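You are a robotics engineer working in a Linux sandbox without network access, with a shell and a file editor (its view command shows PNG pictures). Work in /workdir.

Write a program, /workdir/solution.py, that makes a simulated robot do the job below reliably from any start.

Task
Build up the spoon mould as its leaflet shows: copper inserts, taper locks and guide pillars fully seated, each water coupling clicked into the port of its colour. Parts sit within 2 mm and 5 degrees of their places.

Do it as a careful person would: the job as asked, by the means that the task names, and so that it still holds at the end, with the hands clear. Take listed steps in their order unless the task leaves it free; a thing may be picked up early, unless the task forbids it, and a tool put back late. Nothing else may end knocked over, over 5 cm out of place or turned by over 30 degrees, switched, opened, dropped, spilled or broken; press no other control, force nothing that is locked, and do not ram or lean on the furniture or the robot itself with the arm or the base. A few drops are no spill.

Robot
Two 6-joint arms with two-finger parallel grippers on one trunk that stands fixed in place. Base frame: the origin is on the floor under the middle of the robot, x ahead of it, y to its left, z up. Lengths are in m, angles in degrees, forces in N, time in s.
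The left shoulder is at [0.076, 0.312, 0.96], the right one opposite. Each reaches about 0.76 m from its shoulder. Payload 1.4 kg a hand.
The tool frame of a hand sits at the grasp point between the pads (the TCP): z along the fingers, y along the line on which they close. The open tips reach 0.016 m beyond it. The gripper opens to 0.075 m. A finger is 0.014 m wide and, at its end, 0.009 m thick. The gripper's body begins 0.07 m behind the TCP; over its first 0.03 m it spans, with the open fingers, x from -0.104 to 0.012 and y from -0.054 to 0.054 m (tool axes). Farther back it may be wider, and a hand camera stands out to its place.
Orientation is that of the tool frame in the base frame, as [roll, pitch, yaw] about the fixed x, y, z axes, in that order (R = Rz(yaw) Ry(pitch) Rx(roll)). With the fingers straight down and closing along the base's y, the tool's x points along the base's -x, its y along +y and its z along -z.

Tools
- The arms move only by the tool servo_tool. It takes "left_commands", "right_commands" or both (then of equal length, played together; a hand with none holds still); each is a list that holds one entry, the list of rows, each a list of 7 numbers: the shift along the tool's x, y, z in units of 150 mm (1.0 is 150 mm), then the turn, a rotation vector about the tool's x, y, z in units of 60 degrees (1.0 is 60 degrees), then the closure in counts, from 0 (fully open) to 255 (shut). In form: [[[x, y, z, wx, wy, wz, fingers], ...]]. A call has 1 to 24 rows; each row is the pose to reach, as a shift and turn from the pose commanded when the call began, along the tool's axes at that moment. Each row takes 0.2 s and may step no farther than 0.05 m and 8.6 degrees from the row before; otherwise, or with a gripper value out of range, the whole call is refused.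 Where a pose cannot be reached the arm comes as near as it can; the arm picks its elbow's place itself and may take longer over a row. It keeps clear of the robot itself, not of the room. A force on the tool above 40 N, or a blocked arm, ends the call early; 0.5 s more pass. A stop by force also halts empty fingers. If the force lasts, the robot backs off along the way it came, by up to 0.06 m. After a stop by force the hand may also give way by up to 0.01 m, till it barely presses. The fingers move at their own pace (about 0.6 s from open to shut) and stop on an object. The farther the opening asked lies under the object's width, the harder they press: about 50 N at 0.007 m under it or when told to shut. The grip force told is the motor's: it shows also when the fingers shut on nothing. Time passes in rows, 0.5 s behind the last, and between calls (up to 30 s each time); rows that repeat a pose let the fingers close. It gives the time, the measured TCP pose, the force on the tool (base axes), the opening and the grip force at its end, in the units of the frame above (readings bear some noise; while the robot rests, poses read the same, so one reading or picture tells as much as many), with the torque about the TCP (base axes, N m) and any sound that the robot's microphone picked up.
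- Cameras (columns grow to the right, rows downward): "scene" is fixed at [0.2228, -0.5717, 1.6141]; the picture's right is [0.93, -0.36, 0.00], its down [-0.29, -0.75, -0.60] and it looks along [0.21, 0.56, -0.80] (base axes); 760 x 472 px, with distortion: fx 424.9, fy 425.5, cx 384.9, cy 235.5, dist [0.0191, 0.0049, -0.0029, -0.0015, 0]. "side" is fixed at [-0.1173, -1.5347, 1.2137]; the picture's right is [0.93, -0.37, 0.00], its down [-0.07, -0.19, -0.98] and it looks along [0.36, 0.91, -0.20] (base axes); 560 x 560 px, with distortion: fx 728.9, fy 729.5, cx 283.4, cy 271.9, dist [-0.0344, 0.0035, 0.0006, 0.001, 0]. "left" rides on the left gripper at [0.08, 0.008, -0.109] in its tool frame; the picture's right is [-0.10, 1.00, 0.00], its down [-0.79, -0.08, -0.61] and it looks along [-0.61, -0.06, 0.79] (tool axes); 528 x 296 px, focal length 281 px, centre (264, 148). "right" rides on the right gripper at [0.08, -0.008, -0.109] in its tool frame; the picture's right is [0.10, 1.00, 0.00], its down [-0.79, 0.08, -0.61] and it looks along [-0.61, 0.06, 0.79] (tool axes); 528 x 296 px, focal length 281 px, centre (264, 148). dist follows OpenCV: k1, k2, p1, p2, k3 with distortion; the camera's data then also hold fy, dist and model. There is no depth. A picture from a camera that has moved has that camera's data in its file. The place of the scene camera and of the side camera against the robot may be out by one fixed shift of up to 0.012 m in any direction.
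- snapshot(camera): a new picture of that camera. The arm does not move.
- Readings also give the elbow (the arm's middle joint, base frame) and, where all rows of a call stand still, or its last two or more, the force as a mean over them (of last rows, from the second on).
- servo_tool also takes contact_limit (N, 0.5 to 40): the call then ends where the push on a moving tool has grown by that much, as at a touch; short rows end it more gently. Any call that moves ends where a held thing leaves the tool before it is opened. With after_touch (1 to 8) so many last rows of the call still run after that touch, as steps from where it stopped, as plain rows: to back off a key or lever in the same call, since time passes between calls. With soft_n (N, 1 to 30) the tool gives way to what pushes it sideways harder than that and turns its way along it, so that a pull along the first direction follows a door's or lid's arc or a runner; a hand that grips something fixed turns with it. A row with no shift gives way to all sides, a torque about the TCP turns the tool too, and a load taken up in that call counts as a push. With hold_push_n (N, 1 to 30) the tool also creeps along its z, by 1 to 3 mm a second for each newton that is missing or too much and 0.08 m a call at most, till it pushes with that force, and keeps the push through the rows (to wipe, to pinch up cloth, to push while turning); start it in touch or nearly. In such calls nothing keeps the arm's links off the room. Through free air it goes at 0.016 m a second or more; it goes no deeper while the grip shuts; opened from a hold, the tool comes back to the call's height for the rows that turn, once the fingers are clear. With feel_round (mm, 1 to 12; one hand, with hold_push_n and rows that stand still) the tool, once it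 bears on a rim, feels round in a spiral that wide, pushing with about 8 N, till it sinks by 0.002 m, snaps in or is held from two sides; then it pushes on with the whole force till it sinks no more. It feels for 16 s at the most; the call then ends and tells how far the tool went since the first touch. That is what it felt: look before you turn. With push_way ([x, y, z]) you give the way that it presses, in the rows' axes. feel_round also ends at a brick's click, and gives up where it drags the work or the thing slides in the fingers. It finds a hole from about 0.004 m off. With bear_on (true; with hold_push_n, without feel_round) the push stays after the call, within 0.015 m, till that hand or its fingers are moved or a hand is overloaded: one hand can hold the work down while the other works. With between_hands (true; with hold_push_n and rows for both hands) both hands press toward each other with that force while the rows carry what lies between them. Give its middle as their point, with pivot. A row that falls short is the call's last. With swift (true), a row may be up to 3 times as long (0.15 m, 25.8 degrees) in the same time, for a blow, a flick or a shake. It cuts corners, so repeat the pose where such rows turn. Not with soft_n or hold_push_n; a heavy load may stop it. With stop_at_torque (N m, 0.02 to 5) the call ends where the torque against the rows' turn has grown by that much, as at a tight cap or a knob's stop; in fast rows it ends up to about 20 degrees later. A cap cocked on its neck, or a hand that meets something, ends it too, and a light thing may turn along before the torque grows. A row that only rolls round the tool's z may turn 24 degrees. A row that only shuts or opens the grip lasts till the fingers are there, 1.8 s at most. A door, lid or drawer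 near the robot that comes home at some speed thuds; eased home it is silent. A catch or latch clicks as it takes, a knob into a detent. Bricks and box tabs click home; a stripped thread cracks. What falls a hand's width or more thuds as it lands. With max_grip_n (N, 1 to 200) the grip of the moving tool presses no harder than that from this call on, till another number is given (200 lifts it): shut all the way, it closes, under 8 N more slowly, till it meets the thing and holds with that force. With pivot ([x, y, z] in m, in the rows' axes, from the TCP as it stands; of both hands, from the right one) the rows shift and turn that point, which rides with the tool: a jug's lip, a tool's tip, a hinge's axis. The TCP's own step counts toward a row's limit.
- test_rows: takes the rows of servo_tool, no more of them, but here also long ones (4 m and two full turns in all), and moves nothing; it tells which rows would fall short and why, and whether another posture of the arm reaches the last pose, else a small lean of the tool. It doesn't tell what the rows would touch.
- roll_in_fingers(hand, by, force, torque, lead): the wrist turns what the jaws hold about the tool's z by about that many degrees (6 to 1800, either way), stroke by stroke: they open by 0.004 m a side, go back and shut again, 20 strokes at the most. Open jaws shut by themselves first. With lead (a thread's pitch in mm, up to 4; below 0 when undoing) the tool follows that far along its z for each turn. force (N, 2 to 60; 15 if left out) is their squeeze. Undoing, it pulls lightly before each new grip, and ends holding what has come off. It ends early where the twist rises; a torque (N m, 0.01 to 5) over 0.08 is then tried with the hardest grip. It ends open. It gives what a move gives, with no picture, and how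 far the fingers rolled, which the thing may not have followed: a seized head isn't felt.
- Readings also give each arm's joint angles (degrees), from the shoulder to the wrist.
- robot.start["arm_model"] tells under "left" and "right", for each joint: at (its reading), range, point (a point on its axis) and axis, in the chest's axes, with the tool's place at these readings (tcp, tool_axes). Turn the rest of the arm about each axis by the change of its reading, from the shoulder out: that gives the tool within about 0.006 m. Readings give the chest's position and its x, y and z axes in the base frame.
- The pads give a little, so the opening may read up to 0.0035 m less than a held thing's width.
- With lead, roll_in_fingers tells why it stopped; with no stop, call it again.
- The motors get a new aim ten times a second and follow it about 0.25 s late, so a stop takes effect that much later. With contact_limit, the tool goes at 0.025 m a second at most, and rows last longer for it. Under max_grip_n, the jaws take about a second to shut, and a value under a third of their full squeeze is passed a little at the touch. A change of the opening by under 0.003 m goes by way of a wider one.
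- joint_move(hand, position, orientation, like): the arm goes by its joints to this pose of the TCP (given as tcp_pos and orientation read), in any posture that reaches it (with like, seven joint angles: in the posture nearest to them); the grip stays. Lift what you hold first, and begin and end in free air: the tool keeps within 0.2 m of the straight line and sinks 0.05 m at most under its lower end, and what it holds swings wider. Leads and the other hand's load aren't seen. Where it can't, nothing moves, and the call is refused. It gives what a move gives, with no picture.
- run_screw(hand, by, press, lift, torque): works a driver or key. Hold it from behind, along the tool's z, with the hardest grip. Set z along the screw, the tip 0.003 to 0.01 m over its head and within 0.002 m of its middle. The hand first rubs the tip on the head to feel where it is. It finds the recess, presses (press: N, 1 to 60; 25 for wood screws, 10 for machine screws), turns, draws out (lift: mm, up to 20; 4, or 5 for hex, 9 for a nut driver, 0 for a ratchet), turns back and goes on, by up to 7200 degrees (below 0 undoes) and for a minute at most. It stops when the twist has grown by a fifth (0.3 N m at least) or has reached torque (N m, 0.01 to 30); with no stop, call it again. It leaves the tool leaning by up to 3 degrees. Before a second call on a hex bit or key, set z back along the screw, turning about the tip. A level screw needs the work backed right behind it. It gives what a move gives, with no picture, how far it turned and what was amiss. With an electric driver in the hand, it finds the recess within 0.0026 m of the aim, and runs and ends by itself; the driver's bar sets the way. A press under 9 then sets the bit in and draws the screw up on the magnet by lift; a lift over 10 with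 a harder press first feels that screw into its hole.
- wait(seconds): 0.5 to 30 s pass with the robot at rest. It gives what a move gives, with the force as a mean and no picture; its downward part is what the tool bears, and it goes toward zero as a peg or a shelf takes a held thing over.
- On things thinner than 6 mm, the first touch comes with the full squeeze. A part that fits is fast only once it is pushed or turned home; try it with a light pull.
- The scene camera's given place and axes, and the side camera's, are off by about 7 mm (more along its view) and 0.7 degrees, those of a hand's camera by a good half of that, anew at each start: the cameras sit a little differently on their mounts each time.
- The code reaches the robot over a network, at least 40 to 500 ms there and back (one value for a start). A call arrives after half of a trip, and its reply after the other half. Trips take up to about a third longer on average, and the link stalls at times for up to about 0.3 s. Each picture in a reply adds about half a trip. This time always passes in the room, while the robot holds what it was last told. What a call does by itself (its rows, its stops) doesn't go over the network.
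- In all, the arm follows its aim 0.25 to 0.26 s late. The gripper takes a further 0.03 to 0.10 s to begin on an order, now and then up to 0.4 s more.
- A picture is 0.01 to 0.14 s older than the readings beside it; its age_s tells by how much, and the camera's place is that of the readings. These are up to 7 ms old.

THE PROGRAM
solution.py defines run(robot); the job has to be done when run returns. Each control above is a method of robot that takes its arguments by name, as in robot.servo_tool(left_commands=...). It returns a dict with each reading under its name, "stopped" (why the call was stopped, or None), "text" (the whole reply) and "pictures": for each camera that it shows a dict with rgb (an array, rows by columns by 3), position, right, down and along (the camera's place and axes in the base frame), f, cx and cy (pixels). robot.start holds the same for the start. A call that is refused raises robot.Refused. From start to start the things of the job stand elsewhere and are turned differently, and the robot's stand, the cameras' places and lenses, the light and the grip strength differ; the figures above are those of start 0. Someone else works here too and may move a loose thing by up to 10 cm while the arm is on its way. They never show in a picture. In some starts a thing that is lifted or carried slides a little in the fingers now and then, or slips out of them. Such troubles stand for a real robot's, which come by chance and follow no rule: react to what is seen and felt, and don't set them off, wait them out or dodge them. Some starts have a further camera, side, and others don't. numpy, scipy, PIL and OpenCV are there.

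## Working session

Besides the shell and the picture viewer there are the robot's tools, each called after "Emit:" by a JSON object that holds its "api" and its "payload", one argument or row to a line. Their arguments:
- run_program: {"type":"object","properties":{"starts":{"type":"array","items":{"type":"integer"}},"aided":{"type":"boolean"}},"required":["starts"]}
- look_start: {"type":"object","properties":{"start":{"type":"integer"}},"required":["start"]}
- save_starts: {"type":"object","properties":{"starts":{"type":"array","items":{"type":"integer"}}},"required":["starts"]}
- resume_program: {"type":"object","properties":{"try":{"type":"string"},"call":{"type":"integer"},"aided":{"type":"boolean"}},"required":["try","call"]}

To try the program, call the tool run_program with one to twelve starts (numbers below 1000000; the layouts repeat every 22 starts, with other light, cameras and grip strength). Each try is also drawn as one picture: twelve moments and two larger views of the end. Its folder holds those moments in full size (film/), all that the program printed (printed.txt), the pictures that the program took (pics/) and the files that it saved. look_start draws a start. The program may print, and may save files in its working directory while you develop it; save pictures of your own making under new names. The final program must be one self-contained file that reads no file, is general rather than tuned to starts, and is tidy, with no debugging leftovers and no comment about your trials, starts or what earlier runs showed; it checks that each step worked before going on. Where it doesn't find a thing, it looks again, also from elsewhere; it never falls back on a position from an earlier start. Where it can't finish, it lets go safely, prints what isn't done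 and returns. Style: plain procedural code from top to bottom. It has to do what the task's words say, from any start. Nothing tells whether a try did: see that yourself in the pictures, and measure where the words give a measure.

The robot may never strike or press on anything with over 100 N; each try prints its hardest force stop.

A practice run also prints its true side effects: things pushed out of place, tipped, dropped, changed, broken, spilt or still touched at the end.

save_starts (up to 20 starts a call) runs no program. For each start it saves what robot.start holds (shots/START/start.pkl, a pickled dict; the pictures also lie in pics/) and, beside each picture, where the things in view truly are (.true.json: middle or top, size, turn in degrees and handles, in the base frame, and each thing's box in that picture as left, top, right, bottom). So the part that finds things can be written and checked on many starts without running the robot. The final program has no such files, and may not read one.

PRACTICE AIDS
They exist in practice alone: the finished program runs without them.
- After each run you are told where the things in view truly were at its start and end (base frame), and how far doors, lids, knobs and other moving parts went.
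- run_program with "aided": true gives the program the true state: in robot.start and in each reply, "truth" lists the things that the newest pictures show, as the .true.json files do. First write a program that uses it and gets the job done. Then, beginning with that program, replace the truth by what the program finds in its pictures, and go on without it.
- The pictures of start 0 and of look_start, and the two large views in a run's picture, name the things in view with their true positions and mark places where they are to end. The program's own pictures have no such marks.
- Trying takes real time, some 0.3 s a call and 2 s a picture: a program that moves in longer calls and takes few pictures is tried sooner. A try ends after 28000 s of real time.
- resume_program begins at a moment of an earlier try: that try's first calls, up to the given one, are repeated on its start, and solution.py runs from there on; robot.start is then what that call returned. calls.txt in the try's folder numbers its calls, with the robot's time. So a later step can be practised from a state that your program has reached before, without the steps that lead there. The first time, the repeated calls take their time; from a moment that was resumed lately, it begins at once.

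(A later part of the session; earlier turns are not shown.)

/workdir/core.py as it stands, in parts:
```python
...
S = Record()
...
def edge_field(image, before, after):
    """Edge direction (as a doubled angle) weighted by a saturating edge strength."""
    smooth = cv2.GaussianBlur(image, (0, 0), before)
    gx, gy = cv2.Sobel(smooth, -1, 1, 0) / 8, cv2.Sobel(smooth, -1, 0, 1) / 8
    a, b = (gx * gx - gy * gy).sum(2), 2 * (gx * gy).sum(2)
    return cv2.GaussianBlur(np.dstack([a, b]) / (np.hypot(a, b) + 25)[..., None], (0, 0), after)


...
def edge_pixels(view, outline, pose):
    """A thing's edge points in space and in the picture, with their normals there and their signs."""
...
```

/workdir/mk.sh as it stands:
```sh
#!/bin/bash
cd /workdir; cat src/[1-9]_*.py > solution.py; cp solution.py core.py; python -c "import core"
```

```bash
cd /workdir && cat > ld.py <<'E'
from core import *
import pickle,glob,json,sys,time
np.set_printoptions(precision=2,suppress=True,linewidth=190)
def load(d):
    if isinstance(d,int): d=sorted(glob.glob(f'runs/0*_start{d}/S.pkl'))[0][:-6]
    for k,x in pickle.load(open(d+'/S.pkl','rb')).items(): setattr(S,k,x)
    for v in S.views:
        v.image=cv2.GaussianBlur(np.sqrt(v.rgb.astype(np.float32)*255),(0,0),.6);v.ridges=edge_field(v.image,.8,1.3)
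    return S
def pic(v,sc=1,marks=(),dim=True,crop=None):
    im=v.rgb.copy()
    if dim: im[v.free==0]=im[v.free==0]*[.6,.4,.6]
    im=cv2.resize(im,None,fx=sc,fy=sc,interpolation=cv2.INTER_CUBIC)
    for U,col in marks:
        for u in U:
            if np.abs(u).max()<3000: cv2.circle(im,tuple(np.round(((u+.5)*sc-.5)*16).astype(int).tolist()),12,col,-1,cv2.LINE_AA,4)
    if crop is not None:
        c,w,h=crop;im=cv2.getRectSubPix(im,(w,h),tuple(float(a) for a in np.round((c+.5)*sc)-.5))
    return np.ascontiguousarray((im[::-1,::-1] if getattr(v,'arm',None) else im)[:,:,::-1])
def sheet(ims,cols,out='v/a.png'):
    h=max(i.shape[0] for i in ims);w=max(i.shape[1] for i in ims);ims=[cv2.copyMakeBorder(i,0,h-i.shape[0],0,w-i.shape[1],0) for i in ims]
    while len(ims)%cols: ims.append(ims[0]*0)
    cv2.imwrite(out,np.vstack([np.hstack(ims[k:k+cols]) for k in range(0,len(ims),cols)]))
def text(im,t): cv2.putText(im,str(t),(3,14),0,.5,(0,255,255),1);return im
E
python - <<'E'
from ld import *
load(0)
for l in S.log:
    if l[0]=='sight': print(l[1:5],np.degrees(l[5][:3]),l[5][3:]*1000)
    if l[0]=='follow': print('   ',l[5],(l[2]-l[4])*l[5],l[2].round())
sheet([pic(v,1,[(edge_pixels(v,mould_outline,np.eye(4))[1],(255,0,0))]) for v in S.views[1:]],3)
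E
```

```text
    [ 1.  1. -1.  1. -1.  1.] [-0.15 -0.35 -0.32  0.03 -0.35 -0.27] [23. 36. 54. 81. 90. -1.]
('left', True, np.float32(0.9522538), 387) [-2.87 -0.89  4.59] [ 0.26 -8.62 -3.82]
    [-1. -1.  1. -1.  1. -1.] [-0.14 -0.32 -0.5   0.3   0.18  0.11] [ 13.  24.  79.  76.  93. -29.]
('left', True, np.float32(0.98550725), 345) [ 0.39  0.39 -0.08] [-1.18 -2.06 -3.25]
    [-1.  1. -1. -1.  1.  1.] [ 0.09  0.07  0.8  -0.46 -0.06 -0.05] [ 8. 51. 43. 72. 93.  3.]
('left', False, np.float32(0.41144842), 224) [0.25 0.05 0.15] [-6.12  0.43  1.92]
('left', True, np.float32(0.9999408), 244) [0.18 0.37 0.29] [ 5.02 -0.81  0.66]
    [ 1. -1.  1.  1. -1. -1.] [-0.35 -0.13 -0.46  0.16 -0.03 -0.35] [40. 37. 56. 81. 92. -4.]
('left', False, np.float32(0.9942693), 349) [-0.31 -0.58 -0.15] [-1.21  2.45 -0.68]
    [-1.  1. -1. -1. -1. -1.] [-0.28 -0.36 -0.92  1.07  0.25 -0.15] [ 21.  45.  55.  57.  88. -16.]
('left', False, np.float32(0.99592197), 264) [-0.22  0.   -0.13] [ 0.71 -0.35  1.52]
    [ 1. -1.  1. -1.  1.  1.] [ 0.31  0.31  0.04  0.44  0.42 -0.1 ] [ 33.  24. 108.  15. 112.  27.]
('left', False, np.float32(0.96268106), 361) [ 0.08  0.21 -0.06] [-2.78  1.37 -0.9 ]
    [-1.  1. -1.  1. -1. -1.] [0.04 0.12 0.13 0.1  0.22 0.25] [  6.  34.  87.  39.  70. -58.]
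('left', False, np.float32(0.9633278), 307) [ 0.18 -0.11 -0.25] [-0.1  -1.87  0.83]
    [-1. -1.  1.  1.  1.  1.] [-0.29 -0.81 -0.1   0.09  0.19  0.39] [-27.  -2. 102.  80.  90. -27.]
    [ 1.  1. -1. -1. -1.  1.] [-0.31 -0.2   0.21  0.09 -0.09  0.01] [31. 29. 67. 69. 90. -1.]
('right', True, np.float32(0.96997), 333) [-2.44 -0.36  1.73] [-1.49  5.14 12.86]
    [-1.  0.  1.  1.  1. -1.] [-0.39 -0.   -0.36 -0.   -0.28  0.27] [ 17.  29.  73.  78.  90. -25.]
('right', True, np.float32(0.98719406), 266) [ 0.71  0.01 -0.13] [-0.88 -0.63 -1.67]
    [-1.  1. -1. -1.  1.  1.] [-0.   -0.24  1.22 -2.51  0.02  0.03] [10. 57. 33. 76. 90.  6.]
('right', False, np.float32(0.99346405), 153) [ 0.05 -0.41 -0.16] [1.22 3.55 1.26]
    [ 1. -1.  1. -1. -1. -1.] [-0.24 -0.26 -0.37 -0.19 -0.22 -0.23] [41. 35. 61. 74. 89.  0.]
('right', False, np.float32(0.97406656), 368) [-0.56  0.39  0.25] [-0.24  1.31 -1.84]
    [-1.  1. -1. -1. -1. -1.] [-0.43 -1.09 -2.41  1.16  0.1  -0.19] [ 21.  53.  42.  64.  85. -11.]
('right', False, np.float32(0.93118507), 373) [-0.26  0.19 -0.07] [1.25 1.24 2.3 ]
    [ 1. -1.  1. -1.  1.  1.] [-0.01  0.26 -0.29 -0.13  0.39  0.26] [ 35.  44.  77.  30. 104.  28.]
('right', False, np.float32(0.94659406), 356) [-0.01 -0.13  0.04] [2.23 2.19 0.58]
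    [-1. -1.  1.  1. -1. -1.] [ 0.01 -0.06 -0.41  0.23  0.16  0.29] [ 11.  40.  78.  44.  67. -51.]
('right', False, np.float32(0.913874), 298) [-0.14 -0.14  0.08] [-1.   -0.63 -1.56]
    [-1. -1.  1.  1.  1.  1.] [ 0.21 -0.68  0.05  0.07 -0.04 -0.12] [-27.  -2. 102.  80.  90. -27.]
```

View /workdir/v/a.png

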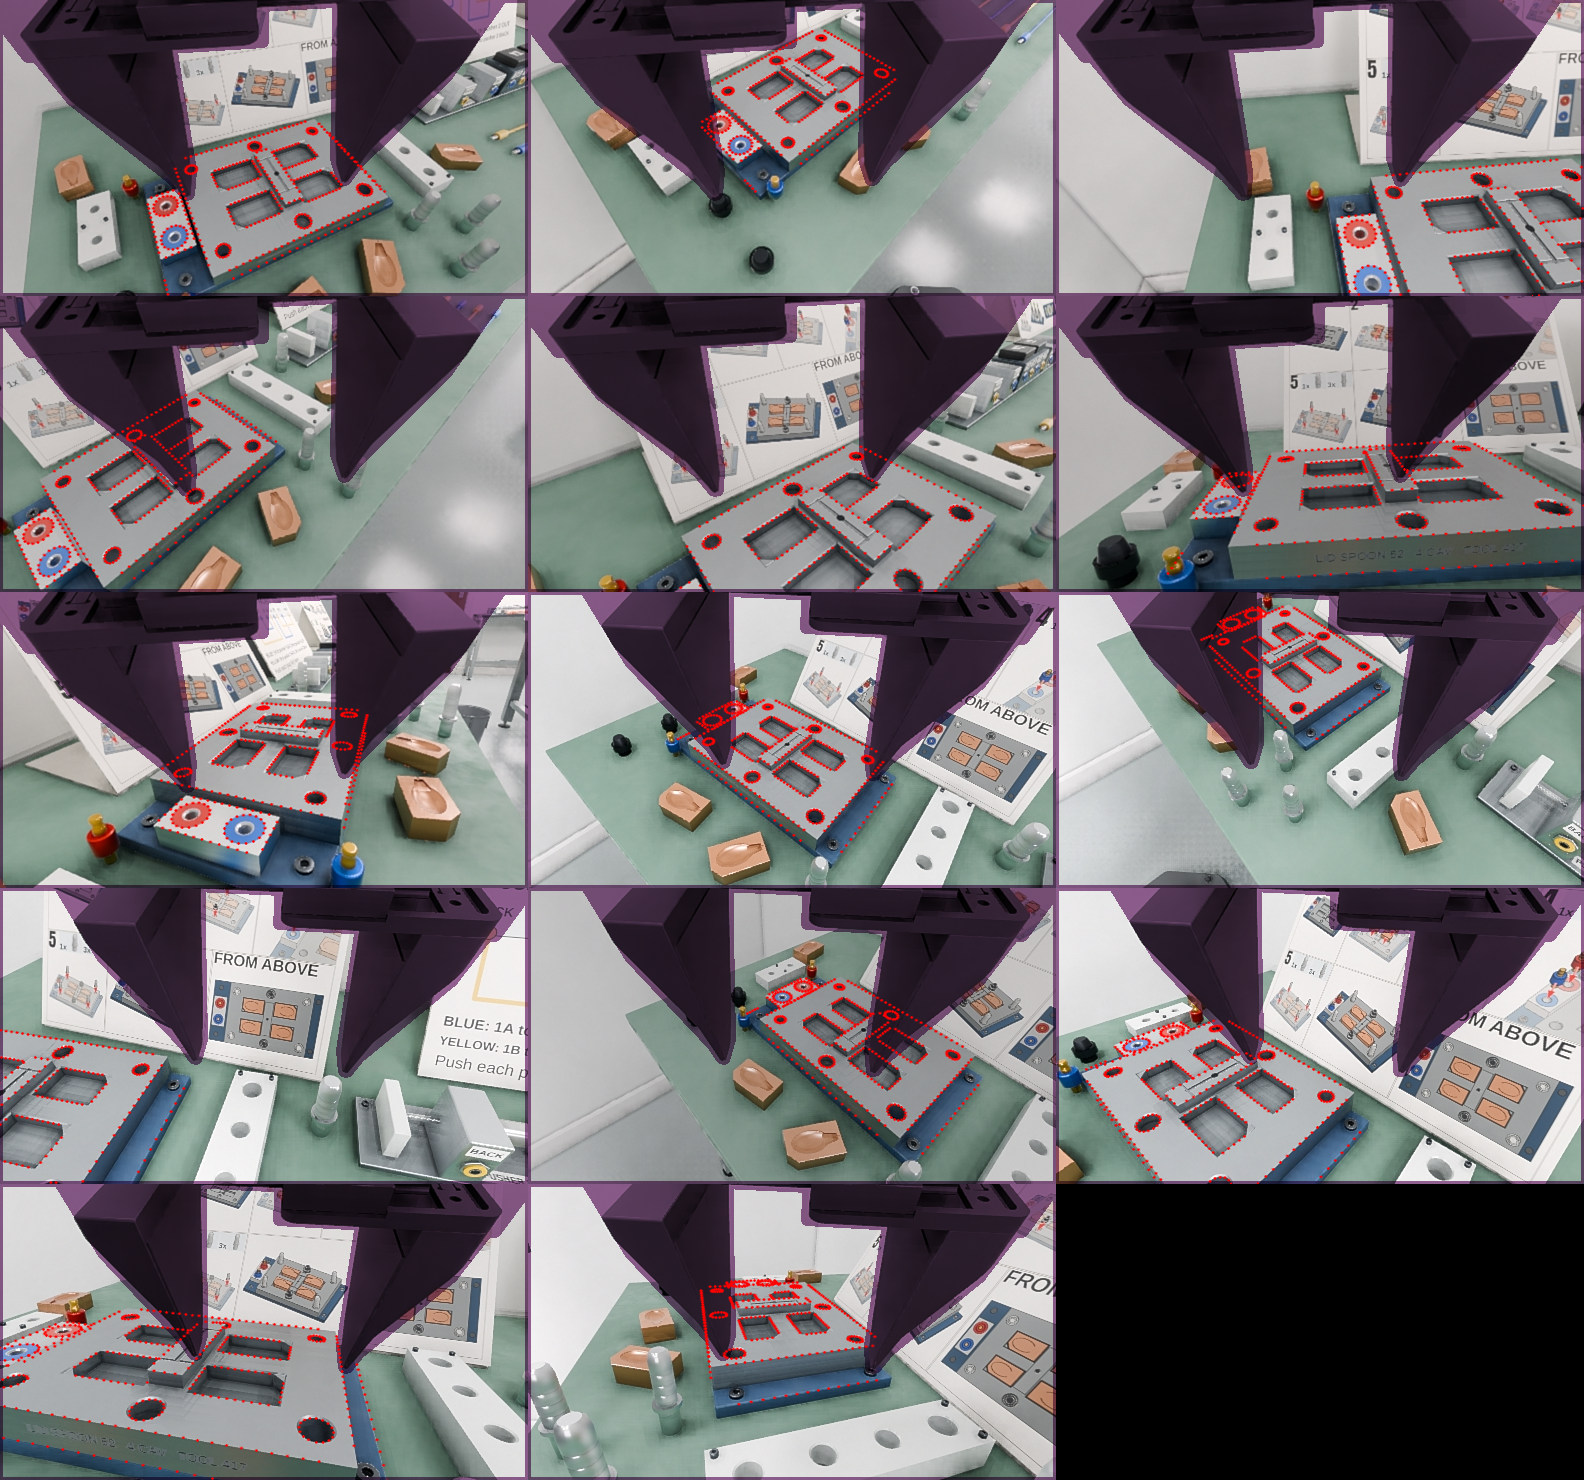

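Emit:
{"api": "run_program", "payload": {
  "starts": [1,2,3,5,7,10,11,13,14,18]
}}

```text
start 1: the program ran to its end; ended at 71 s after 33 calls; force stops 0; side effects: none; picture: runs/010_start1/film.png
truly, at the start (base frame, m): cavity insert middle [0.331, 0.075, 0.752], turned -86.0 degrees; cavity insert middle [0.391, 0.099, 0.752], turned -87.0 degrees; cavity insert middle [0.345, -0.042, 0.752], turned -44.0 degrees; cavity insert middle [0.376, -0.304, 0.752], turned -140.0 degrees; guide pillar middle [0.64, -0.122, 0.778], turned -7.0 degrees; guide pillar middle [0.628, -0.063, 0.778], turned 83.0 degrees; guide pillar middle [0.653, -0.207, 0.778], turned -100.0 degrees; thick guide pillar middle [0.482, -0.336, 0.778], turned -18.0 degrees; taper lock middle [0.661, 0.275, 0.757], turned -157.0 degrees; taper lock middle [0.357, 0.167, 0.757], turned -21.0 degrees; blue water coupling middle [0.438, 0.233, 0.763], turned -129.0 degrees; red water coupling middle [0.383, 0.25, 0.763], turned -161.0 degrees; blue hose plug middle [0.346, -0.438, 0.747], turned 180.0 degrees; yellow hose plug middle [0.386, -0.438, 0.747], turned 180.0 degrees; blue hose plug middle [0.426, -0.438, 0.747], turned 180.0 degrees; yellow hose plug middle [0.466, -0.438, 0.747], turned 180.0 degrees
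truly, at the end (base frame, m): cavity insert middle [0.331, 0.075, 0.752], turned -86.0 degrees; cavity insert middle [0.391, 0.099, 0.752], turned -87.0 degrees; cavity insert middle [0.345, -0.042, 0.752], turned -44.0 degrees; cavity insert middle [0.376, -0.304, 0.752], turned -140.0 degrees; guide pillar middle [0.64, -0.122, 0.778], turned -7.0 degrees; guide pillar middle [0.628, -0.063, 0.778], turned 83.0 degrees; guide pillar middle [0.653, -0.207, 0.778], turned -100.0 degrees; thick guide pillar middle [0.482, -0.336, 0.778], turned -18.0 degrees; taper lock middle [0.661, 0.275, 0.757], turned -157.0 degrees; taper lock middle [0.357, 0.167, 0.757], turned -21.0 degrees; blue water coupling middle [0.438, 0.233, 0.763], turned -129.0 degrees; red water coupling middle [0.383, 0.25, 0.763], turned -161.0 degrees; blue hose plug middle [0.346, -0.438, 0.747], turned 180.0 degrees; yellow hose plug middle [0.386, -0.438, 0.747], turned 180.0 degrees; blue hose plug middle [0.426, -0.438, 0.747], turned 180.0 degrees; yellow hose plug middle [0.466, -0.438, 0.747], turned 180.0 degrees
98 [0.99, 1.0, 0.45, 0.99, 0.97, 0.96, 0.93, 0.99, 0.98, 0.97, 1.0, 0.96, 0.95, 0.92, 0.86] [array([ 1.3, -0. ,  0.4,  2.5,  0.8,  1.9]), array([-0.3, -0.9,  1.7,  3.4,  1.1, -1.9])]

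start 2: the program ran to its end; ended at 75 s after 33 calls; force stops 0; side effects: none; picture: runs/010_start2/film.png
truly, at the start (base frame, m): cavity insert middle [0.369, 0.223, 0.752], turned -66.0 degrees; cavity insert middle [0.628, 0.189, 0.752], turned 168.0 degrees; cavity insert middle [0.351, -0.049, 0.752], turned 179.0 degrees; cavity insert middle [0.417, -0.161, 0.752], turned 138.0 degrees; guide pillar middle [0.391, -0.274, 0.778], turned -171.0 degrees; guide pillar middle [0.507, -0.178, 0.778], turned -108.0 degrees; guide pillar middle [0.63, -0.007, 0.778], turned 101.0 degrees; thick guide pillar middle [0.495, -0.321, 0.778], turned -66.0 degrees; taper lock middle [0.389, 0.136, 0.757], turned 94.0 degrees; taper lock middle [0.337, 0.05, 0.757], turned -130.0 degrees; blue water coupling middle [0.479, 0.282, 0.763], turned -163.0 degrees; red water coupling middle [0.441, 0.228, 0.763], turned -5.0 degrees; blue hose plug middle [0.346, -0.438, 0.747], turned 180.0 degrees; yellow hose plug middle [0.386, -0.438, 0.747], turned 180.0 degrees; blue hose plug middle [0.426, -0.438, 0.747], turned 180.0 degrees; yellow hose plug middle [0.466, -0.438, 0.747], turned 180.0 degrees
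truly, at the end (base frame, m): cavity insert middle [0.369, 0.223, 0.752], turned -66.0 degrees; cavity insert middle [0.628, 0.189, 0.752], turned 168.0 degrees; cavity insert middle [0.351, -0.049, 0.752], turned 179.0 degrees; cavity insert middle [0.417, -0.161, 0.752], turned 138.0 degrees; guide pillar middle [0.391, -0.274, 0.778], turned -171.0 degrees; guide pillar middle [0.507, -0.178, 0.778], turned -108.0 degrees; guide pillar middle [0.63, -0.007, 0.778], turned 101.0 degrees; thick guide pillar middle [0.495, -0.321, 0.778], turned -66.0 degrees; taper lock middle [0.389, 0.136, 0.757], turned 94.0 degrees; taper lock middle [0.337, 0.05, 0.757], turned -130.0 degrees; blue water coupling middle [0.479, 0.282, 0.763], turned -163.0 degrees; red water coupling middle [0.441, 0.228, 0.763], turned -5.0 degrees; blue hose plug middle [0.346, -0.438, 0.747], turned 180.0 degrees; yellow hose plug middle [0.386, -0.438, 0.747], turned 180.0 degrees; blue hose plug middle [0.426, -0.438, 0.747], turned 180.0 degrees; yellow hose plug middle [0.466, -0.438, 0.747], turned 180.0 degrees
92 [1.0, 0.99, 1.0, 0.97, 0.96, 0.94, 0.97, 0.94, 0.92, 0.97, 0.94, 0.93, 0.9, 0.82] [array([ 0.1, -0.2,  0.7,  1.3,  1. , -0.2]), array([ 0.1, -0.8,  1.3, -0.2, -1.3, -0.6])]

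start 3: the program ran to its end; ended at 76 s after 33 calls; force stops 0; side effects: none; picture: runs/010_start3/film.png
truly, at the start (base frame, m): cavity insert middle [0.413, 0.17, 0.752], turned 13.0 degrees; cavity insert middle [0.408, 0.016, 0.752], turned 137.0 degrees; cavity insert middle [0.401, -0.076, 0.752], turned 49.0 degrees; cavity insert middle [0.474, -0.302, 0.752], turned 136.0 degrees; guide pillar middle [0.431, -0.146, 0.778], turned 35.0 degrees; guide pillar middle [0.584, -0.317, 0.778], turned 70.0 degrees; guide pillar middle [0.69, 0.036, 0.778], turned -55.0 degrees; thick guide pillar middle [0.673, -0.173, 0.778], turned -85.0 degrees; taper lock middle [0.382, 0.25, 0.757], turned -43.0 degrees; taper lock middle [0.544, 0.277, 0.757], turned -113.0 degrees; blue water coupling middle [0.748, 0.255, 0.763], turned 130.0 degrees; red water coupling middle [0.543, 0.224, 0.763], turned -155.0 degrees; blue hose plug middle [0.396, -0.438, 0.747], turned 180.0 degrees; yellow hose plug middle [0.436, -0.438, 0.747], turned 180.0 degrees; blue hose plug middle [0.476, -0.438, 0.747], turned 180.0 degrees
truly, at the end (base frame, m): cavity insert middle [0.413, 0.17, 0.752], turned 13.0 degrees; cavity insert middle [0.408, 0.016, 0.752], turned 137.0 degrees; cavity insert middle [0.401, -0.076, 0.752], turned 49.0 degrees; cavity insert middle [0.474, -0.302, 0.752], turned 136.0 degrees; guide pillar middle [0.431, -0.146, 0.778], turned 35.0 degrees; guide pillar middle [0.584, -0.317, 0.778], turned 70.0 degrees; guide pillar middle [0.69, 0.036, 0.778], turned -55.0 degrees; thick guide pillar middle [0.673, -0.173, 0.778], turned -85.0 degrees; taper lock middle [0.382, 0.25, 0.757], turned -43.0 degrees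; taper lock middle [0.544, 0.277, 0.757], turned -113.0 degrees; blue water coupling middle [0.748, 0.255, 0.763], turned 130.0 degrees; red water coupling middle [0.543, 0.224, 0.763], turned -155.0 degrees; blue hose plug middle [0.396, -0.438, 0.747], turned 180.0 degrees; yellow hose plug middle [0.436, -0.438, 0.747], turned 180.0 degrees; blue hose plug middle [0.476, -0.438, 0.747], turned 180.0 degrees; yellow hose plug middle [0.516, -0.438, 0.747], turned 180.0 degrees
105 [0.96, 0.97, 0.99, 0.99, 0.99, 0.96, 0.95, 1.0, 0.98, 1.0, 0.97, 0.96, 0.92, 0.89] [array([ 0.8, -0.3,  0.5, -1.1,  1.2,  1. ]), array([ 0.3, -0.7,  1. , -1.2,  1.1,  1.5])]

start 5: the program ran to its end; ended at 76 s after 33 calls; force stops 0; side effects: none; picture: runs/010_start5/film.png
truly, at the start (base frame, m): cavity insert middle [0.64, 0.09, 0.752], turned -80.0 degrees; cavity insert middle [0.347, 0.11, 0.752], turned -56.0 degrees; cavity insert middle [0.387, -0.141, 0.752], turned 132.0 degrees; cavity insert middle [0.359, -0.003, 0.752], turned 36.0 degrees; guide pillar middle [0.648, 0.008, 0.778], turned 109.0 degrees; guide pillar middle [0.594, -0.06, 0.778], turned -4.0 degrees; guide pillar middle [0.501, -0.228, 0.778], turned 82.0 degrees; thick guide pillar middle [0.648, -0.195, 0.778], turned -140.0 degrees; taper lock middle [0.422, 0.368, 0.757], turned 23.0 degrees; taper lock middle [0.335, 0.204, 0.757], turned -65.0 degrees; blue water coupling middle [0.386, 0.289, 0.763], turned 117.0 degrees; red water coupling middle [0.488, 0.316, 0.763], turned -70.0 degrees; blue hose plug middle [0.346, -0.338, 0.747], turned 180.0 degrees; yellow hose plug middle [0.386, -0.338, 0.747], turned 180.0 degrees; blue hose plug middle [0.426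, -0.338, 0.747], turned 180.0 degrees; yellow hose plug middle [0.466, -0.338, 0.747], turned 180.0 degrees
truly, at the end (base frame, m): cavity insert middle [0.64, 0.09, 0.752], turned -80.0 degrees; cavity insert middle [0.347, 0.11, 0.752], turned -56.0 degrees; cavity insert middle [0.387, -0.141, 0.752], turned 132.0 degrees; cavity insert middle [0.359, -0.003, 0.752], turned 36.0 degrees; guide pillar middle [0.648, 0.008, 0.778], turned 109.0 degrees; guide pillar middle [0.594, -0.06, 0.778], turned -4.0 degrees; guide pillar middle [0.501, -0.228, 0.778], turned 82.0 degrees; thick guide pillar middle [0.648, -0.195, 0.778], turned -140.0 degrees; taper lock middle [0.422, 0.368, 0.757], turned 23.0 degrees; taper lock middle [0.335, 0.204, 0.757], turned -65.0 degrees; blue water coupling middle [0.386, 0.289, 0.763], turned 117.0 degrees; red water coupling middle [0.488, 0.316, 0.763], turned -70.0 degrees; blue hose plug middle [0.346, -0.338, 0.747], turned 180.0 degrees; yellow hose plug middle [0.386, -0.338, 0.747], turned 180.0 degrees; blue hose plug middle [0.426, -0.338, 0.747], turned 180.0 degrees; yellow hose plug middle [0.466, -0.338, 0.747], turned 180.0 degrees
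97 [0.96, 0.99, 0.98, 0.96, 0.97, 0.93, 0.96, 0.96, 1.0, 0.99, 0.97, 0.91, 0.93, 0.88] [array([ 0.9, -0.9,  1.1,  0.3, -0.8, -1.5]), array([-0.4, -0.4,  1. ,  2.9,  1.4,  0.8])]

start 7: the program ran to its end; ended at 68 s after 33 calls; force stops 0; side effects: none; picture: runs/010_start7/film.png
truly, at the start (base frame, m): cavity insert middle [0.416, 0.199, 0.752], turned -167.0 degrees; cavity insert middle [0.364, 0.003, 0.752], turned -116.0 degrees; cavity insert middle [0.349, 0.107, 0.752], turned 70.0 degrees; cavity insert middle [0.355, -0.125, 0.752], turned -54.0 degrees; guide pillar middle [0.628, -0.005, 0.778], turned -119.0 degrees; guide pillar middle [0.365, -0.211, 0.778], turned -111.0 degrees; guide pillar middle [0.389, -0.038, 0.75], turned -95.0 degrees; thick guide pillar middle [0.742, -0.27, 0.778], turned -59.0 degrees; taper lock middle [0.37, 0.261, 0.757], turned -142.0 degrees; taper lock middle [0.552, 0.288, 0.757], turned 35.0 degrees; blue water coupling middle [0.548, 0.197, 0.755], turned 143.0 degrees; red water coupling middle [0.631, 0.195, 0.763], turned 0.0 degrees; blue hose plug middle [0.346, -0.438, 0.747], turned 180.0 degrees; yellow hose plug middle [0.386, -0.438, 0.747], turned 180.0 degrees; blue hose plug middle [0.426, -0.438, 0.747], turned 180.0 degrees; yellow hose plug middle [0.466, -0.438, 0.747], turned 180.0 degrees
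truly, at the end (base frame, m): cavity insert middle [0.416, 0.199, 0.752], turned -167.0 degrees; cavity insert middle [0.364, 0.003, 0.752], turned -116.0 degrees; cavity insert middle [0.349, 0.107, 0.752], turned 70.0 degrees; cavity insert middle [0.355, -0.125, 0.752], turned -54.0 degrees; guide pillar middle [0.628, -0.005, 0.778], turned -119.0 degrees; guide pillar middle [0.365, -0.211, 0.778], turned -111.0 degrees; guide pillar middle [0.389, -0.038, 0.75], turned -95.0 degrees; thick guide pillar middle [0.742, -0.27, 0.778], turned -59.0 degrees; taper lock middle [0.37, 0.261, 0.757], turned -142.0 degrees; taper lock middle [0.552, 0.288, 0.757], turned 35.0 degrees; blue water coupling middle [0.548, 0.197, 0.755], turned 143.0 degrees; red water coupling middle [0.631, 0.195, 0.763], turned 0.0 degrees; blue hose plug middle [0.346, -0.438, 0.747], turned 180.0 degrees; yellow hose plug middle [0.386, -0.438, 0.747], turned 180.0 degrees; blue hose plug middle [0.426, -0.438, 0.747], turned 180.0 degrees; yellow hose plug middle [0.466, -0.438, 0.747], turned 180.0 degrees
102 [1.0, 1.0, 0.99, 0.99, 0.98, 0.96, 0.98, 0.99, 0.99, 0.98, 0.97, 0.94, 0.93, 0.87] [array([ 1.3, -0.2,  0.3, -1.9,  0.3, -0.5]), array([-0. , -0.9,  1.3, -0.4,  2. ,  0.7])]

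start 10: the program ran to its end; ended at 66 s after 33 calls; force stops 0; side effects: none; picture: runs/010_start10/film.png
truly, at the start (base frame, m): cavity insert middle [0.451, 0.003, 0.752], turned -102.0 degrees; cavity insert middle [0.373, 0.277, 0.752], turned 55.0 degrees; cavity insert middle [0.526, -0.262, 0.752], turned 60.0 degrees; cavity insert middle [0.418, -0.124, 0.752], turned 62.0 degrees; guide pillar middle [0.723, -0.197, 0.778], turned 50.0 degrees; guide pillar middle [0.704, -0.153, 0.778], turned 96.0 degrees; guide pillar middle [0.459, -0.259, 0.778], turned -76.0 degrees; thick guide pillar middle [0.689, -0.097, 0.778], turned 20.0 degrees; taper lock middle [0.523, 0.341, 0.757], turned 114.0 degrees; taper lock middle [0.436, 0.207, 0.757], turned -14.0 degrees; blue water coupling middle [0.689, 0.047, 0.763], turned -138.0 degrees; red water coupling middle [0.487, 0.283, 0.763], turned 139.0 degrees; blue hose plug middle [0.396, -0.388, 0.747], turned 180.0 degrees; yellow hose plug middle [0.436, -0.388, 0.747], turned 180.0 degrees; blue hose plug middle [0.476, -0.388, 0.747], turned 180.0 degrees; yellow hose plug middle [0.516, -0.388, 0.747], turned 180.0 degrees
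truly, at the end (base frame, m): cavity insert middle [0.451, 0.003, 0.752], turned -102.0 degrees; cavity insert middle [0.373, 0.277, 0.752], turned 55.0 degrees; cavity insert middle [0.526, -0.262, 0.752], turned 60.0 degrees; cavity insert middle [0.418, -0.124, 0.752], turned 62.0 degrees; guide pillar middle [0.723, -0.197, 0.778], turned 50.0 degrees; guide pillar middle [0.704, -0.153, 0.778], turned 96.0 degrees; guide pillar middle [0.459, -0.259, 0.778], turned -76.0 degrees; thick guide pillar middle [0.689, -0.097, 0.778], turned 20.0 degrees; taper lock middle [0.523, 0.341, 0.757], turned 114.0 degrees; taper lock middle [0.436, 0.207, 0.757], turned -14.0 degrees; blue water coupling middle [0.689, 0.047, 0.763], turned -138.0 degrees; red water coupling middle [0.487, 0.283, 0.763], turned 139.0 degrees; blue hose plug middle [0.396, -0.388, 0.747], turned 180.0 degrees; yellow hose plug middle [0.436, -0.388, 0.747], turned 180.0 degrees; blue hose plug middle [0.476, -0.388, 0.747], turned 180.0 degrees; yellow hose plug middle [0.516, -0.388, 0.747], turned 180.0 degrees
90 [0.92, 0.98, 0.99, 0.97, 0.98, 0.96, 0.91, 0.99, 0.98, 1.0, 0.98, 0.94, 0.92, 0.9] [array([ 0.9, -1.2,  1.5,  1.2,  1.8,  4.5]), array([ 0.3, -0.9,  1.5,  1.9,  1.4,  2.2])]

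start 11: the program ran to its end; ended at 66 s after 33 calls; force stops 0; side effects: none; picture: runs/010_start11/film.png
truly, at the start (base frame, m): cavity insert middle [0.337, 0.157, 0.752], turned -165.0 degrees; cavity insert middle [0.363, 0.009, 0.752], turned -167.0 degrees; cavity insert middle [0.377, -0.299, 0.752], turned 37.0 degrees; cavity insert middle [0.345, -0.098, 0.752], turned -70.0 degrees; guide pillar middle [0.4, -0.116, 0.778], turned -94.0 degrees; guide pillar middle [0.604, -0.192, 0.778], turned -156.0 degrees; guide pillar middle [0.693, -0.244, 0.778], turned -180.0 degrees; thick guide pillar middle [0.514, -0.157, 0.778], turned 24.0 degrees; taper lock middle [0.684, 0.268, 0.757], turned -88.0 degrees; taper lock middle [0.454, 0.278, 0.757], turned -6.0 degrees; blue water coupling middle [0.556, 0.185, 0.75], turned -68.0 degrees; red water coupling middle [0.406, 0.238, 0.763], turned 60.0 degrees; blue hose plug middle [0.346, -0.438, 0.747], turned 180.0 degrees; yellow hose plug middle [0.386, -0.438, 0.747], turned 180.0 degrees; blue hose plug middle [0.426, -0.438, 0.747], turned 180.0 degrees; yellow hose plug middle [0.466, -0.438, 0.747], turned 180.0 degrees
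truly, at the end (base frame, m): cavity insert middle [0.337, 0.157, 0.752], turned -165.0 degrees; cavity insert middle [0.363, 0.009, 0.752], turned -167.0 degrees; cavity insert middle [0.377, -0.299, 0.752], turned 37.0 degrees; cavity insert middle [0.345, -0.098, 0.752], turned -70.0 degrees; guide pillar middle [0.4, -0.116, 0.778], turned -94.0 degrees; guide pillar middle [0.604, -0.192, 0.778], turned -156.0 degrees; guide pillar middle [0.693, -0.244, 0.778], turned -180.0 degrees; thick guide pillar middle [0.514, -0.157, 0.778], turned 24.0 degrees; taper lock middle [0.684, 0.268, 0.757], turned -88.0 degrees; taper lock middle [0.454, 0.278, 0.757], turned -6.0 degrees; blue water coupling middle [0.556, 0.185, 0.75], turned -68.0 degrees; red water coupling middle [0.406, 0.238, 0.763], turned 60.0 degrees; blue hose plug middle [0.346, -0.438, 0.747], turned 180.0 degrees; yellow hose plug middle [0.386, -0.438, 0.747], turned 180.0 degrees; blue hose plug middle [0.426, -0.438, 0.747], turned 180.0 degrees; yellow hose plug middle [0.466, -0.438, 0.747], turned 180.0 degrees
97 [0.98, 0.98, 0.99, 0.95, 0.96, 0.96, 0.98, 0.99, 0.99, 0.97, 1.0, 0.91, 0.94, 0.89] [array([ 0.8, -0.6,  1. , -2.5, -1.2, -2.5]), array([-1.2, -0.5,  1.2,  0.2, -0.4,  1.4])]

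start 13: the program crashed; ended at 4 s after 3 calls; force stops 0; side effects: none; picture: runs/010_start13/film.png
truly, at the start (base frame, m): cavity insert middle [0.362, 0.093, 0.752], turned -7.0 degrees; cavity insert middle [0.368, 0.237, 0.752], turned 136.0 degrees; cavity insert middle [0.396, -0.127, 0.752], turned 151.0 degrees; cavity insert middle [0.354, -0.237, 0.752], turned -139.0 degrees; guide pillar middle [0.648, -0.061, 0.778], turned -48.0 degrees; guide pillar middle [0.545, -0.236, 0.778], turned 63.0 degrees; guide pillar middle [0.324, -0.163, 0.778], turned -108.0 degrees; thick guide pillar middle [0.451, -0.275, 0.778], turned -72.0 degrees; taper lock middle [0.641, 0.037, 0.757], turned 145.0 degrees; taper lock middle [0.455, 0.255, 0.757], turned -72.0 degrees; blue water coupling middle [0.65, 0.218, 0.75], turned -73.0 degrees; red water coupling middle [0.378, 0.327, 0.763], turned 156.0 degrees; blue hose plug middle [0.346, -0.388, 0.747], turned 180.0 degrees; yellow hose plug middle [0.386, -0.388, 0.747], turned 180.0 degrees; blue hose plug middle [0.426, -0.388, 0.747], turned 180.0 degrees; yellow hose plug middle [0.466, -0.388, 0.747], turned 180.0 degrees
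truly, at the end (base frame, m): cavity insert middle [0.362, 0.093, 0.752], turned -7.0 degrees; cavity insert middle [0.368, 0.237, 0.752], turned 136.0 degrees; cavity insert middle [0.396, -0.127, 0.752], turned 151.0 degrees; cavity insert middle [0.354, -0.237, 0.752], turned -139.0 degrees; guide pillar middle [0.648, -0.061, 0.778], turned -48.0 degrees; guide pillar middle [0.545, -0.236, 0.778], turned 63.0 degrees; guide pillar middle [0.324, -0.163, 0.778], turned -108.0 degrees; thick guide pillar middle [0.451, -0.275, 0.778], turned -72.0 degrees; taper lock middle [0.641, 0.037, 0.757], turned 145.0 degrees; taper lock middle [0.455, 0.255, 0.757], turned -72.0 degrees; blue water coupling middle [0.65, 0.218, 0.75], turned -73.0 degrees; red water coupling middle [0.378, 0.327, 0.763], turned 156.0 degrees; blue hose plug middle [0.346, -0.388, 0.747], turned 180.0 degrees; yellow hose plug middle [0.386, -0.388, 0.747], turned 180.0 degrees; blue hose plug middle [0.426, -0.388, 0.747], turned 180.0 degrees; yellow hose plug middle [0.466, -0.388, 0.747], turned 180.0 degrees
Traceback (most recent call last):
  File "solution.py", line 760, in run
    try: survey()
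         ~~~~~~^^
  File "solution.py", line 742, in survey
    scene.pose=inverse(M)@scene.pose;scene.arm=None;S.views.append(scene)
               ~~~~~~~^^^
  File "solution.py", line 55, in inverse
    return frame(M[:3, :3].T, -M[:3, :3].T @ M[:3, 3])
                 ~^^^^^^^^
TypeError: 'NoneType' object is not subscriptable

start 14: the program ran to its end; ended at 66 s after 33 calls; force stops 0; side effects: none; picture: runs/010_start14/film.png
truly, at the start (base frame, m): cavity insert middle [0.568, 0.278, 0.752], turned -146.0 degrees; cavity insert middle [0.487, 0.055, 0.752], turned -10.0 degrees; cavity insert middle [0.488, 0.155, 0.752], turned -143.0 degrees; cavity insert middle [0.513, -0.16, 0.752], turned -39.0 degrees; guide pillar middle [0.428, -0.109, 0.778], turned 82.0 degrees; guide pillar middle [0.615, -0.273, 0.778], turned 161.0 degrees; guide pillar middle [0.509, -0.295, 0.778], turned 13.0 degrees; thick guide pillar middle [0.805, -0.292, 0.778], turned 132.0 degrees; taper lock middle [0.438, -0.006, 0.757], turned 22.0 degrees; taper lock middle [0.692, 0.193, 0.757], turned -118.0 degrees; blue water coupling middle [0.477, 0.273, 0.763], turned 40.0 degrees; red water coupling middle [0.476, -0.067, 0.763], turned 1.0 degrees; blue hose plug middle [0.446, -0.438, 0.747], turned 180.0 degrees; yellow hose plug middle [0.486, -0.438, 0.747], turned 180.0 degrees; blue hose plug middle [0.526, -0.438, 0.747], turned 180.0 degrees; yellow hose plug middle [0.566, -0.438, 0.747], turned 180.0 degrees
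truly, at the end (base frame, m): cavity insert middle [0.568, 0.278, 0.752], turned -146.0 degrees; cavity insert middle [0.487, 0.055, 0.752], turned -10.0 degrees; cavity insert middle [0.488, 0.155, 0.752], turned -143.0 degrees; cavity insert middle [0.513, -0.16, 0.752], turned -39.0 degrees; guide pillar middle [0.428, -0.109, 0.778], turned 82.0 degrees; guide pillar middle [0.615, -0.273, 0.778], turned 161.0 degrees; guide pillar middle [0.509, -0.295, 0.778], turned 13.0 degrees; thick guide pillar middle [0.805, -0.292, 0.778], turned 132.0 degrees; taper lock middle [0.438, -0.006, 0.757], turned 22.0 degrees; taper lock middle [0.692, 0.193, 0.757], turned -118.0 degrees; blue water coupling middle [0.477, 0.273, 0.763], turned 40.0 degrees; red water coupling middle [0.476, -0.067, 0.763], turned 1.0 degrees; blue hose plug middle [0.446, -0.438, 0.747], turned 180.0 degrees; yellow hose plug middle [0.486, -0.438, 0.747], turned 180.0 degrees; blue hose plug middle [0.526, -0.438, 0.747], turned 180.0 degrees; yellow hose plug middle [0.566, -0.438, 0.747], turned 180.0 degrees
99 [0.96, 0.94, 0.98, 0.96, 0.98, 0.95, 0.96, 0.99, 1.0, 0.98, 0.99, 0.95, 0.89, 0.95] [array([-0.7, -0.5,  0.8,  0. ,  0.1,  0.5]), array([ 2.2,  0.1, -0.5, -1.3,  3.5,  0.4])]

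start 18: the program ran to its end; ended at 66 s after 33 calls; force stops 0; side effects: none; picture: runs/010_start18/film.png
truly, at the start (base frame, m): cavity insert middle [0.484, 0.281, 0.752], turned -8.0 degrees; cavity insert middle [0.42, -0.006, 0.752], turned -53.0 degrees; cavity insert middle [0.409, -0.155, 0.752], turned -154.0 degrees; cavity insert middle [0.42, -0.085, 0.752], turned 6.0 degrees; guide pillar middle [0.526, -0.296, 0.778], turned -5.0 degrees; guide pillar middle [0.622, -0.138, 0.778], turned 171.0 degrees; guide pillar middle [0.691, 0.007, 0.778], turned -87.0 degrees; thick guide pillar middle [0.489, -0.216, 0.778], turned -76.0 degrees; taper lock middle [0.79, 0.302, 0.757], turned -151.0 degrees; taper lock middle [0.497, 0.344, 0.757], turned 39.0 degrees; blue water coupling middle [0.408, 0.285, 0.763], turned -110.0 degrees; red water coupling middle [0.476, 0.181, 0.763], turned 33.0 degrees; blue hose plug middle [0.396, -0.388, 0.747], turned 180.0 degrees; yellow hose plug middle [0.436, -0.388, 0.747], turned 180.0 degrees; blue hose plug middle [0.476, -0.388, 0.747], turned 180.0 degrees; yellow hose plug middle [0.516, -0.388, 0.747], turned 180.0 degrees
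truly, at the end (base frame, m): cavity insert middle [0.484, 0.281, 0.752], turned -8.0 degrees; cavity insert middle [0.42, -0.006, 0.752], turned -53.0 degrees; cavity insert middle [0.409, -0.155, 0.752], turned -154.0 degrees; cavity insert middle [0.42, -0.085, 0.752], turned 6.0 degrees; guide pillar middle [0.526, -0.296, 0.778], turned -5.0 degrees; guide pillar middle [0.622, -0.138, 0.778], turned 171.0 degrees; guide pillar middle [0.691, 0.007, 0.778], turned -87.0 degrees; thick guide pillar middle [0.489, -0.216, 0.778], turned -76.0 degrees; taper lock middle [0.79, 0.302, 0.757], turned -151.0 degrees; taper lock middle [0.497, 0.344, 0.757], turned 39.0 degrees; blue water coupling middle [0.408, 0.285, 0.763], turned -110.0 degrees; red water coupling middle [0.476, 0.181, 0.763], turned 33.0 degrees; blue hose plug middle [0.396, -0.388, 0.747], turned 180.0 degrees; yellow hose plug middle [0.436, -0.388, 0.747], turned 180.0 degrees; blue hose plug middle [0.476, -0.388, 0.747], turned 180.0 degrees; yellow hose plug middle [0.516, -0.388, 0.747], turned 180.0 degrees
97 [0.94, 0.99, 0.99, 0.98, 1.0, 0.95, 0.93, 0.98, 0.97, 0.99, 0.97, 0.93, 0.92, 0.87] [array([-2. ,  0.1,  0.8,  4.1,  0.8,  1.7]), array([ 2.4, -0.8,  0.9, -1.7,  0.5,  0.3])]
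```

```bash
cd /workdir
python - <<'E'
from ld import *
a=cv2.imread('runs/010_start13/pics/000_scene.png');b=cv2.imread('runs/010_start13/pics/003_scene.png');sheet([a,b],2)
E
```

```text
(no output)
```

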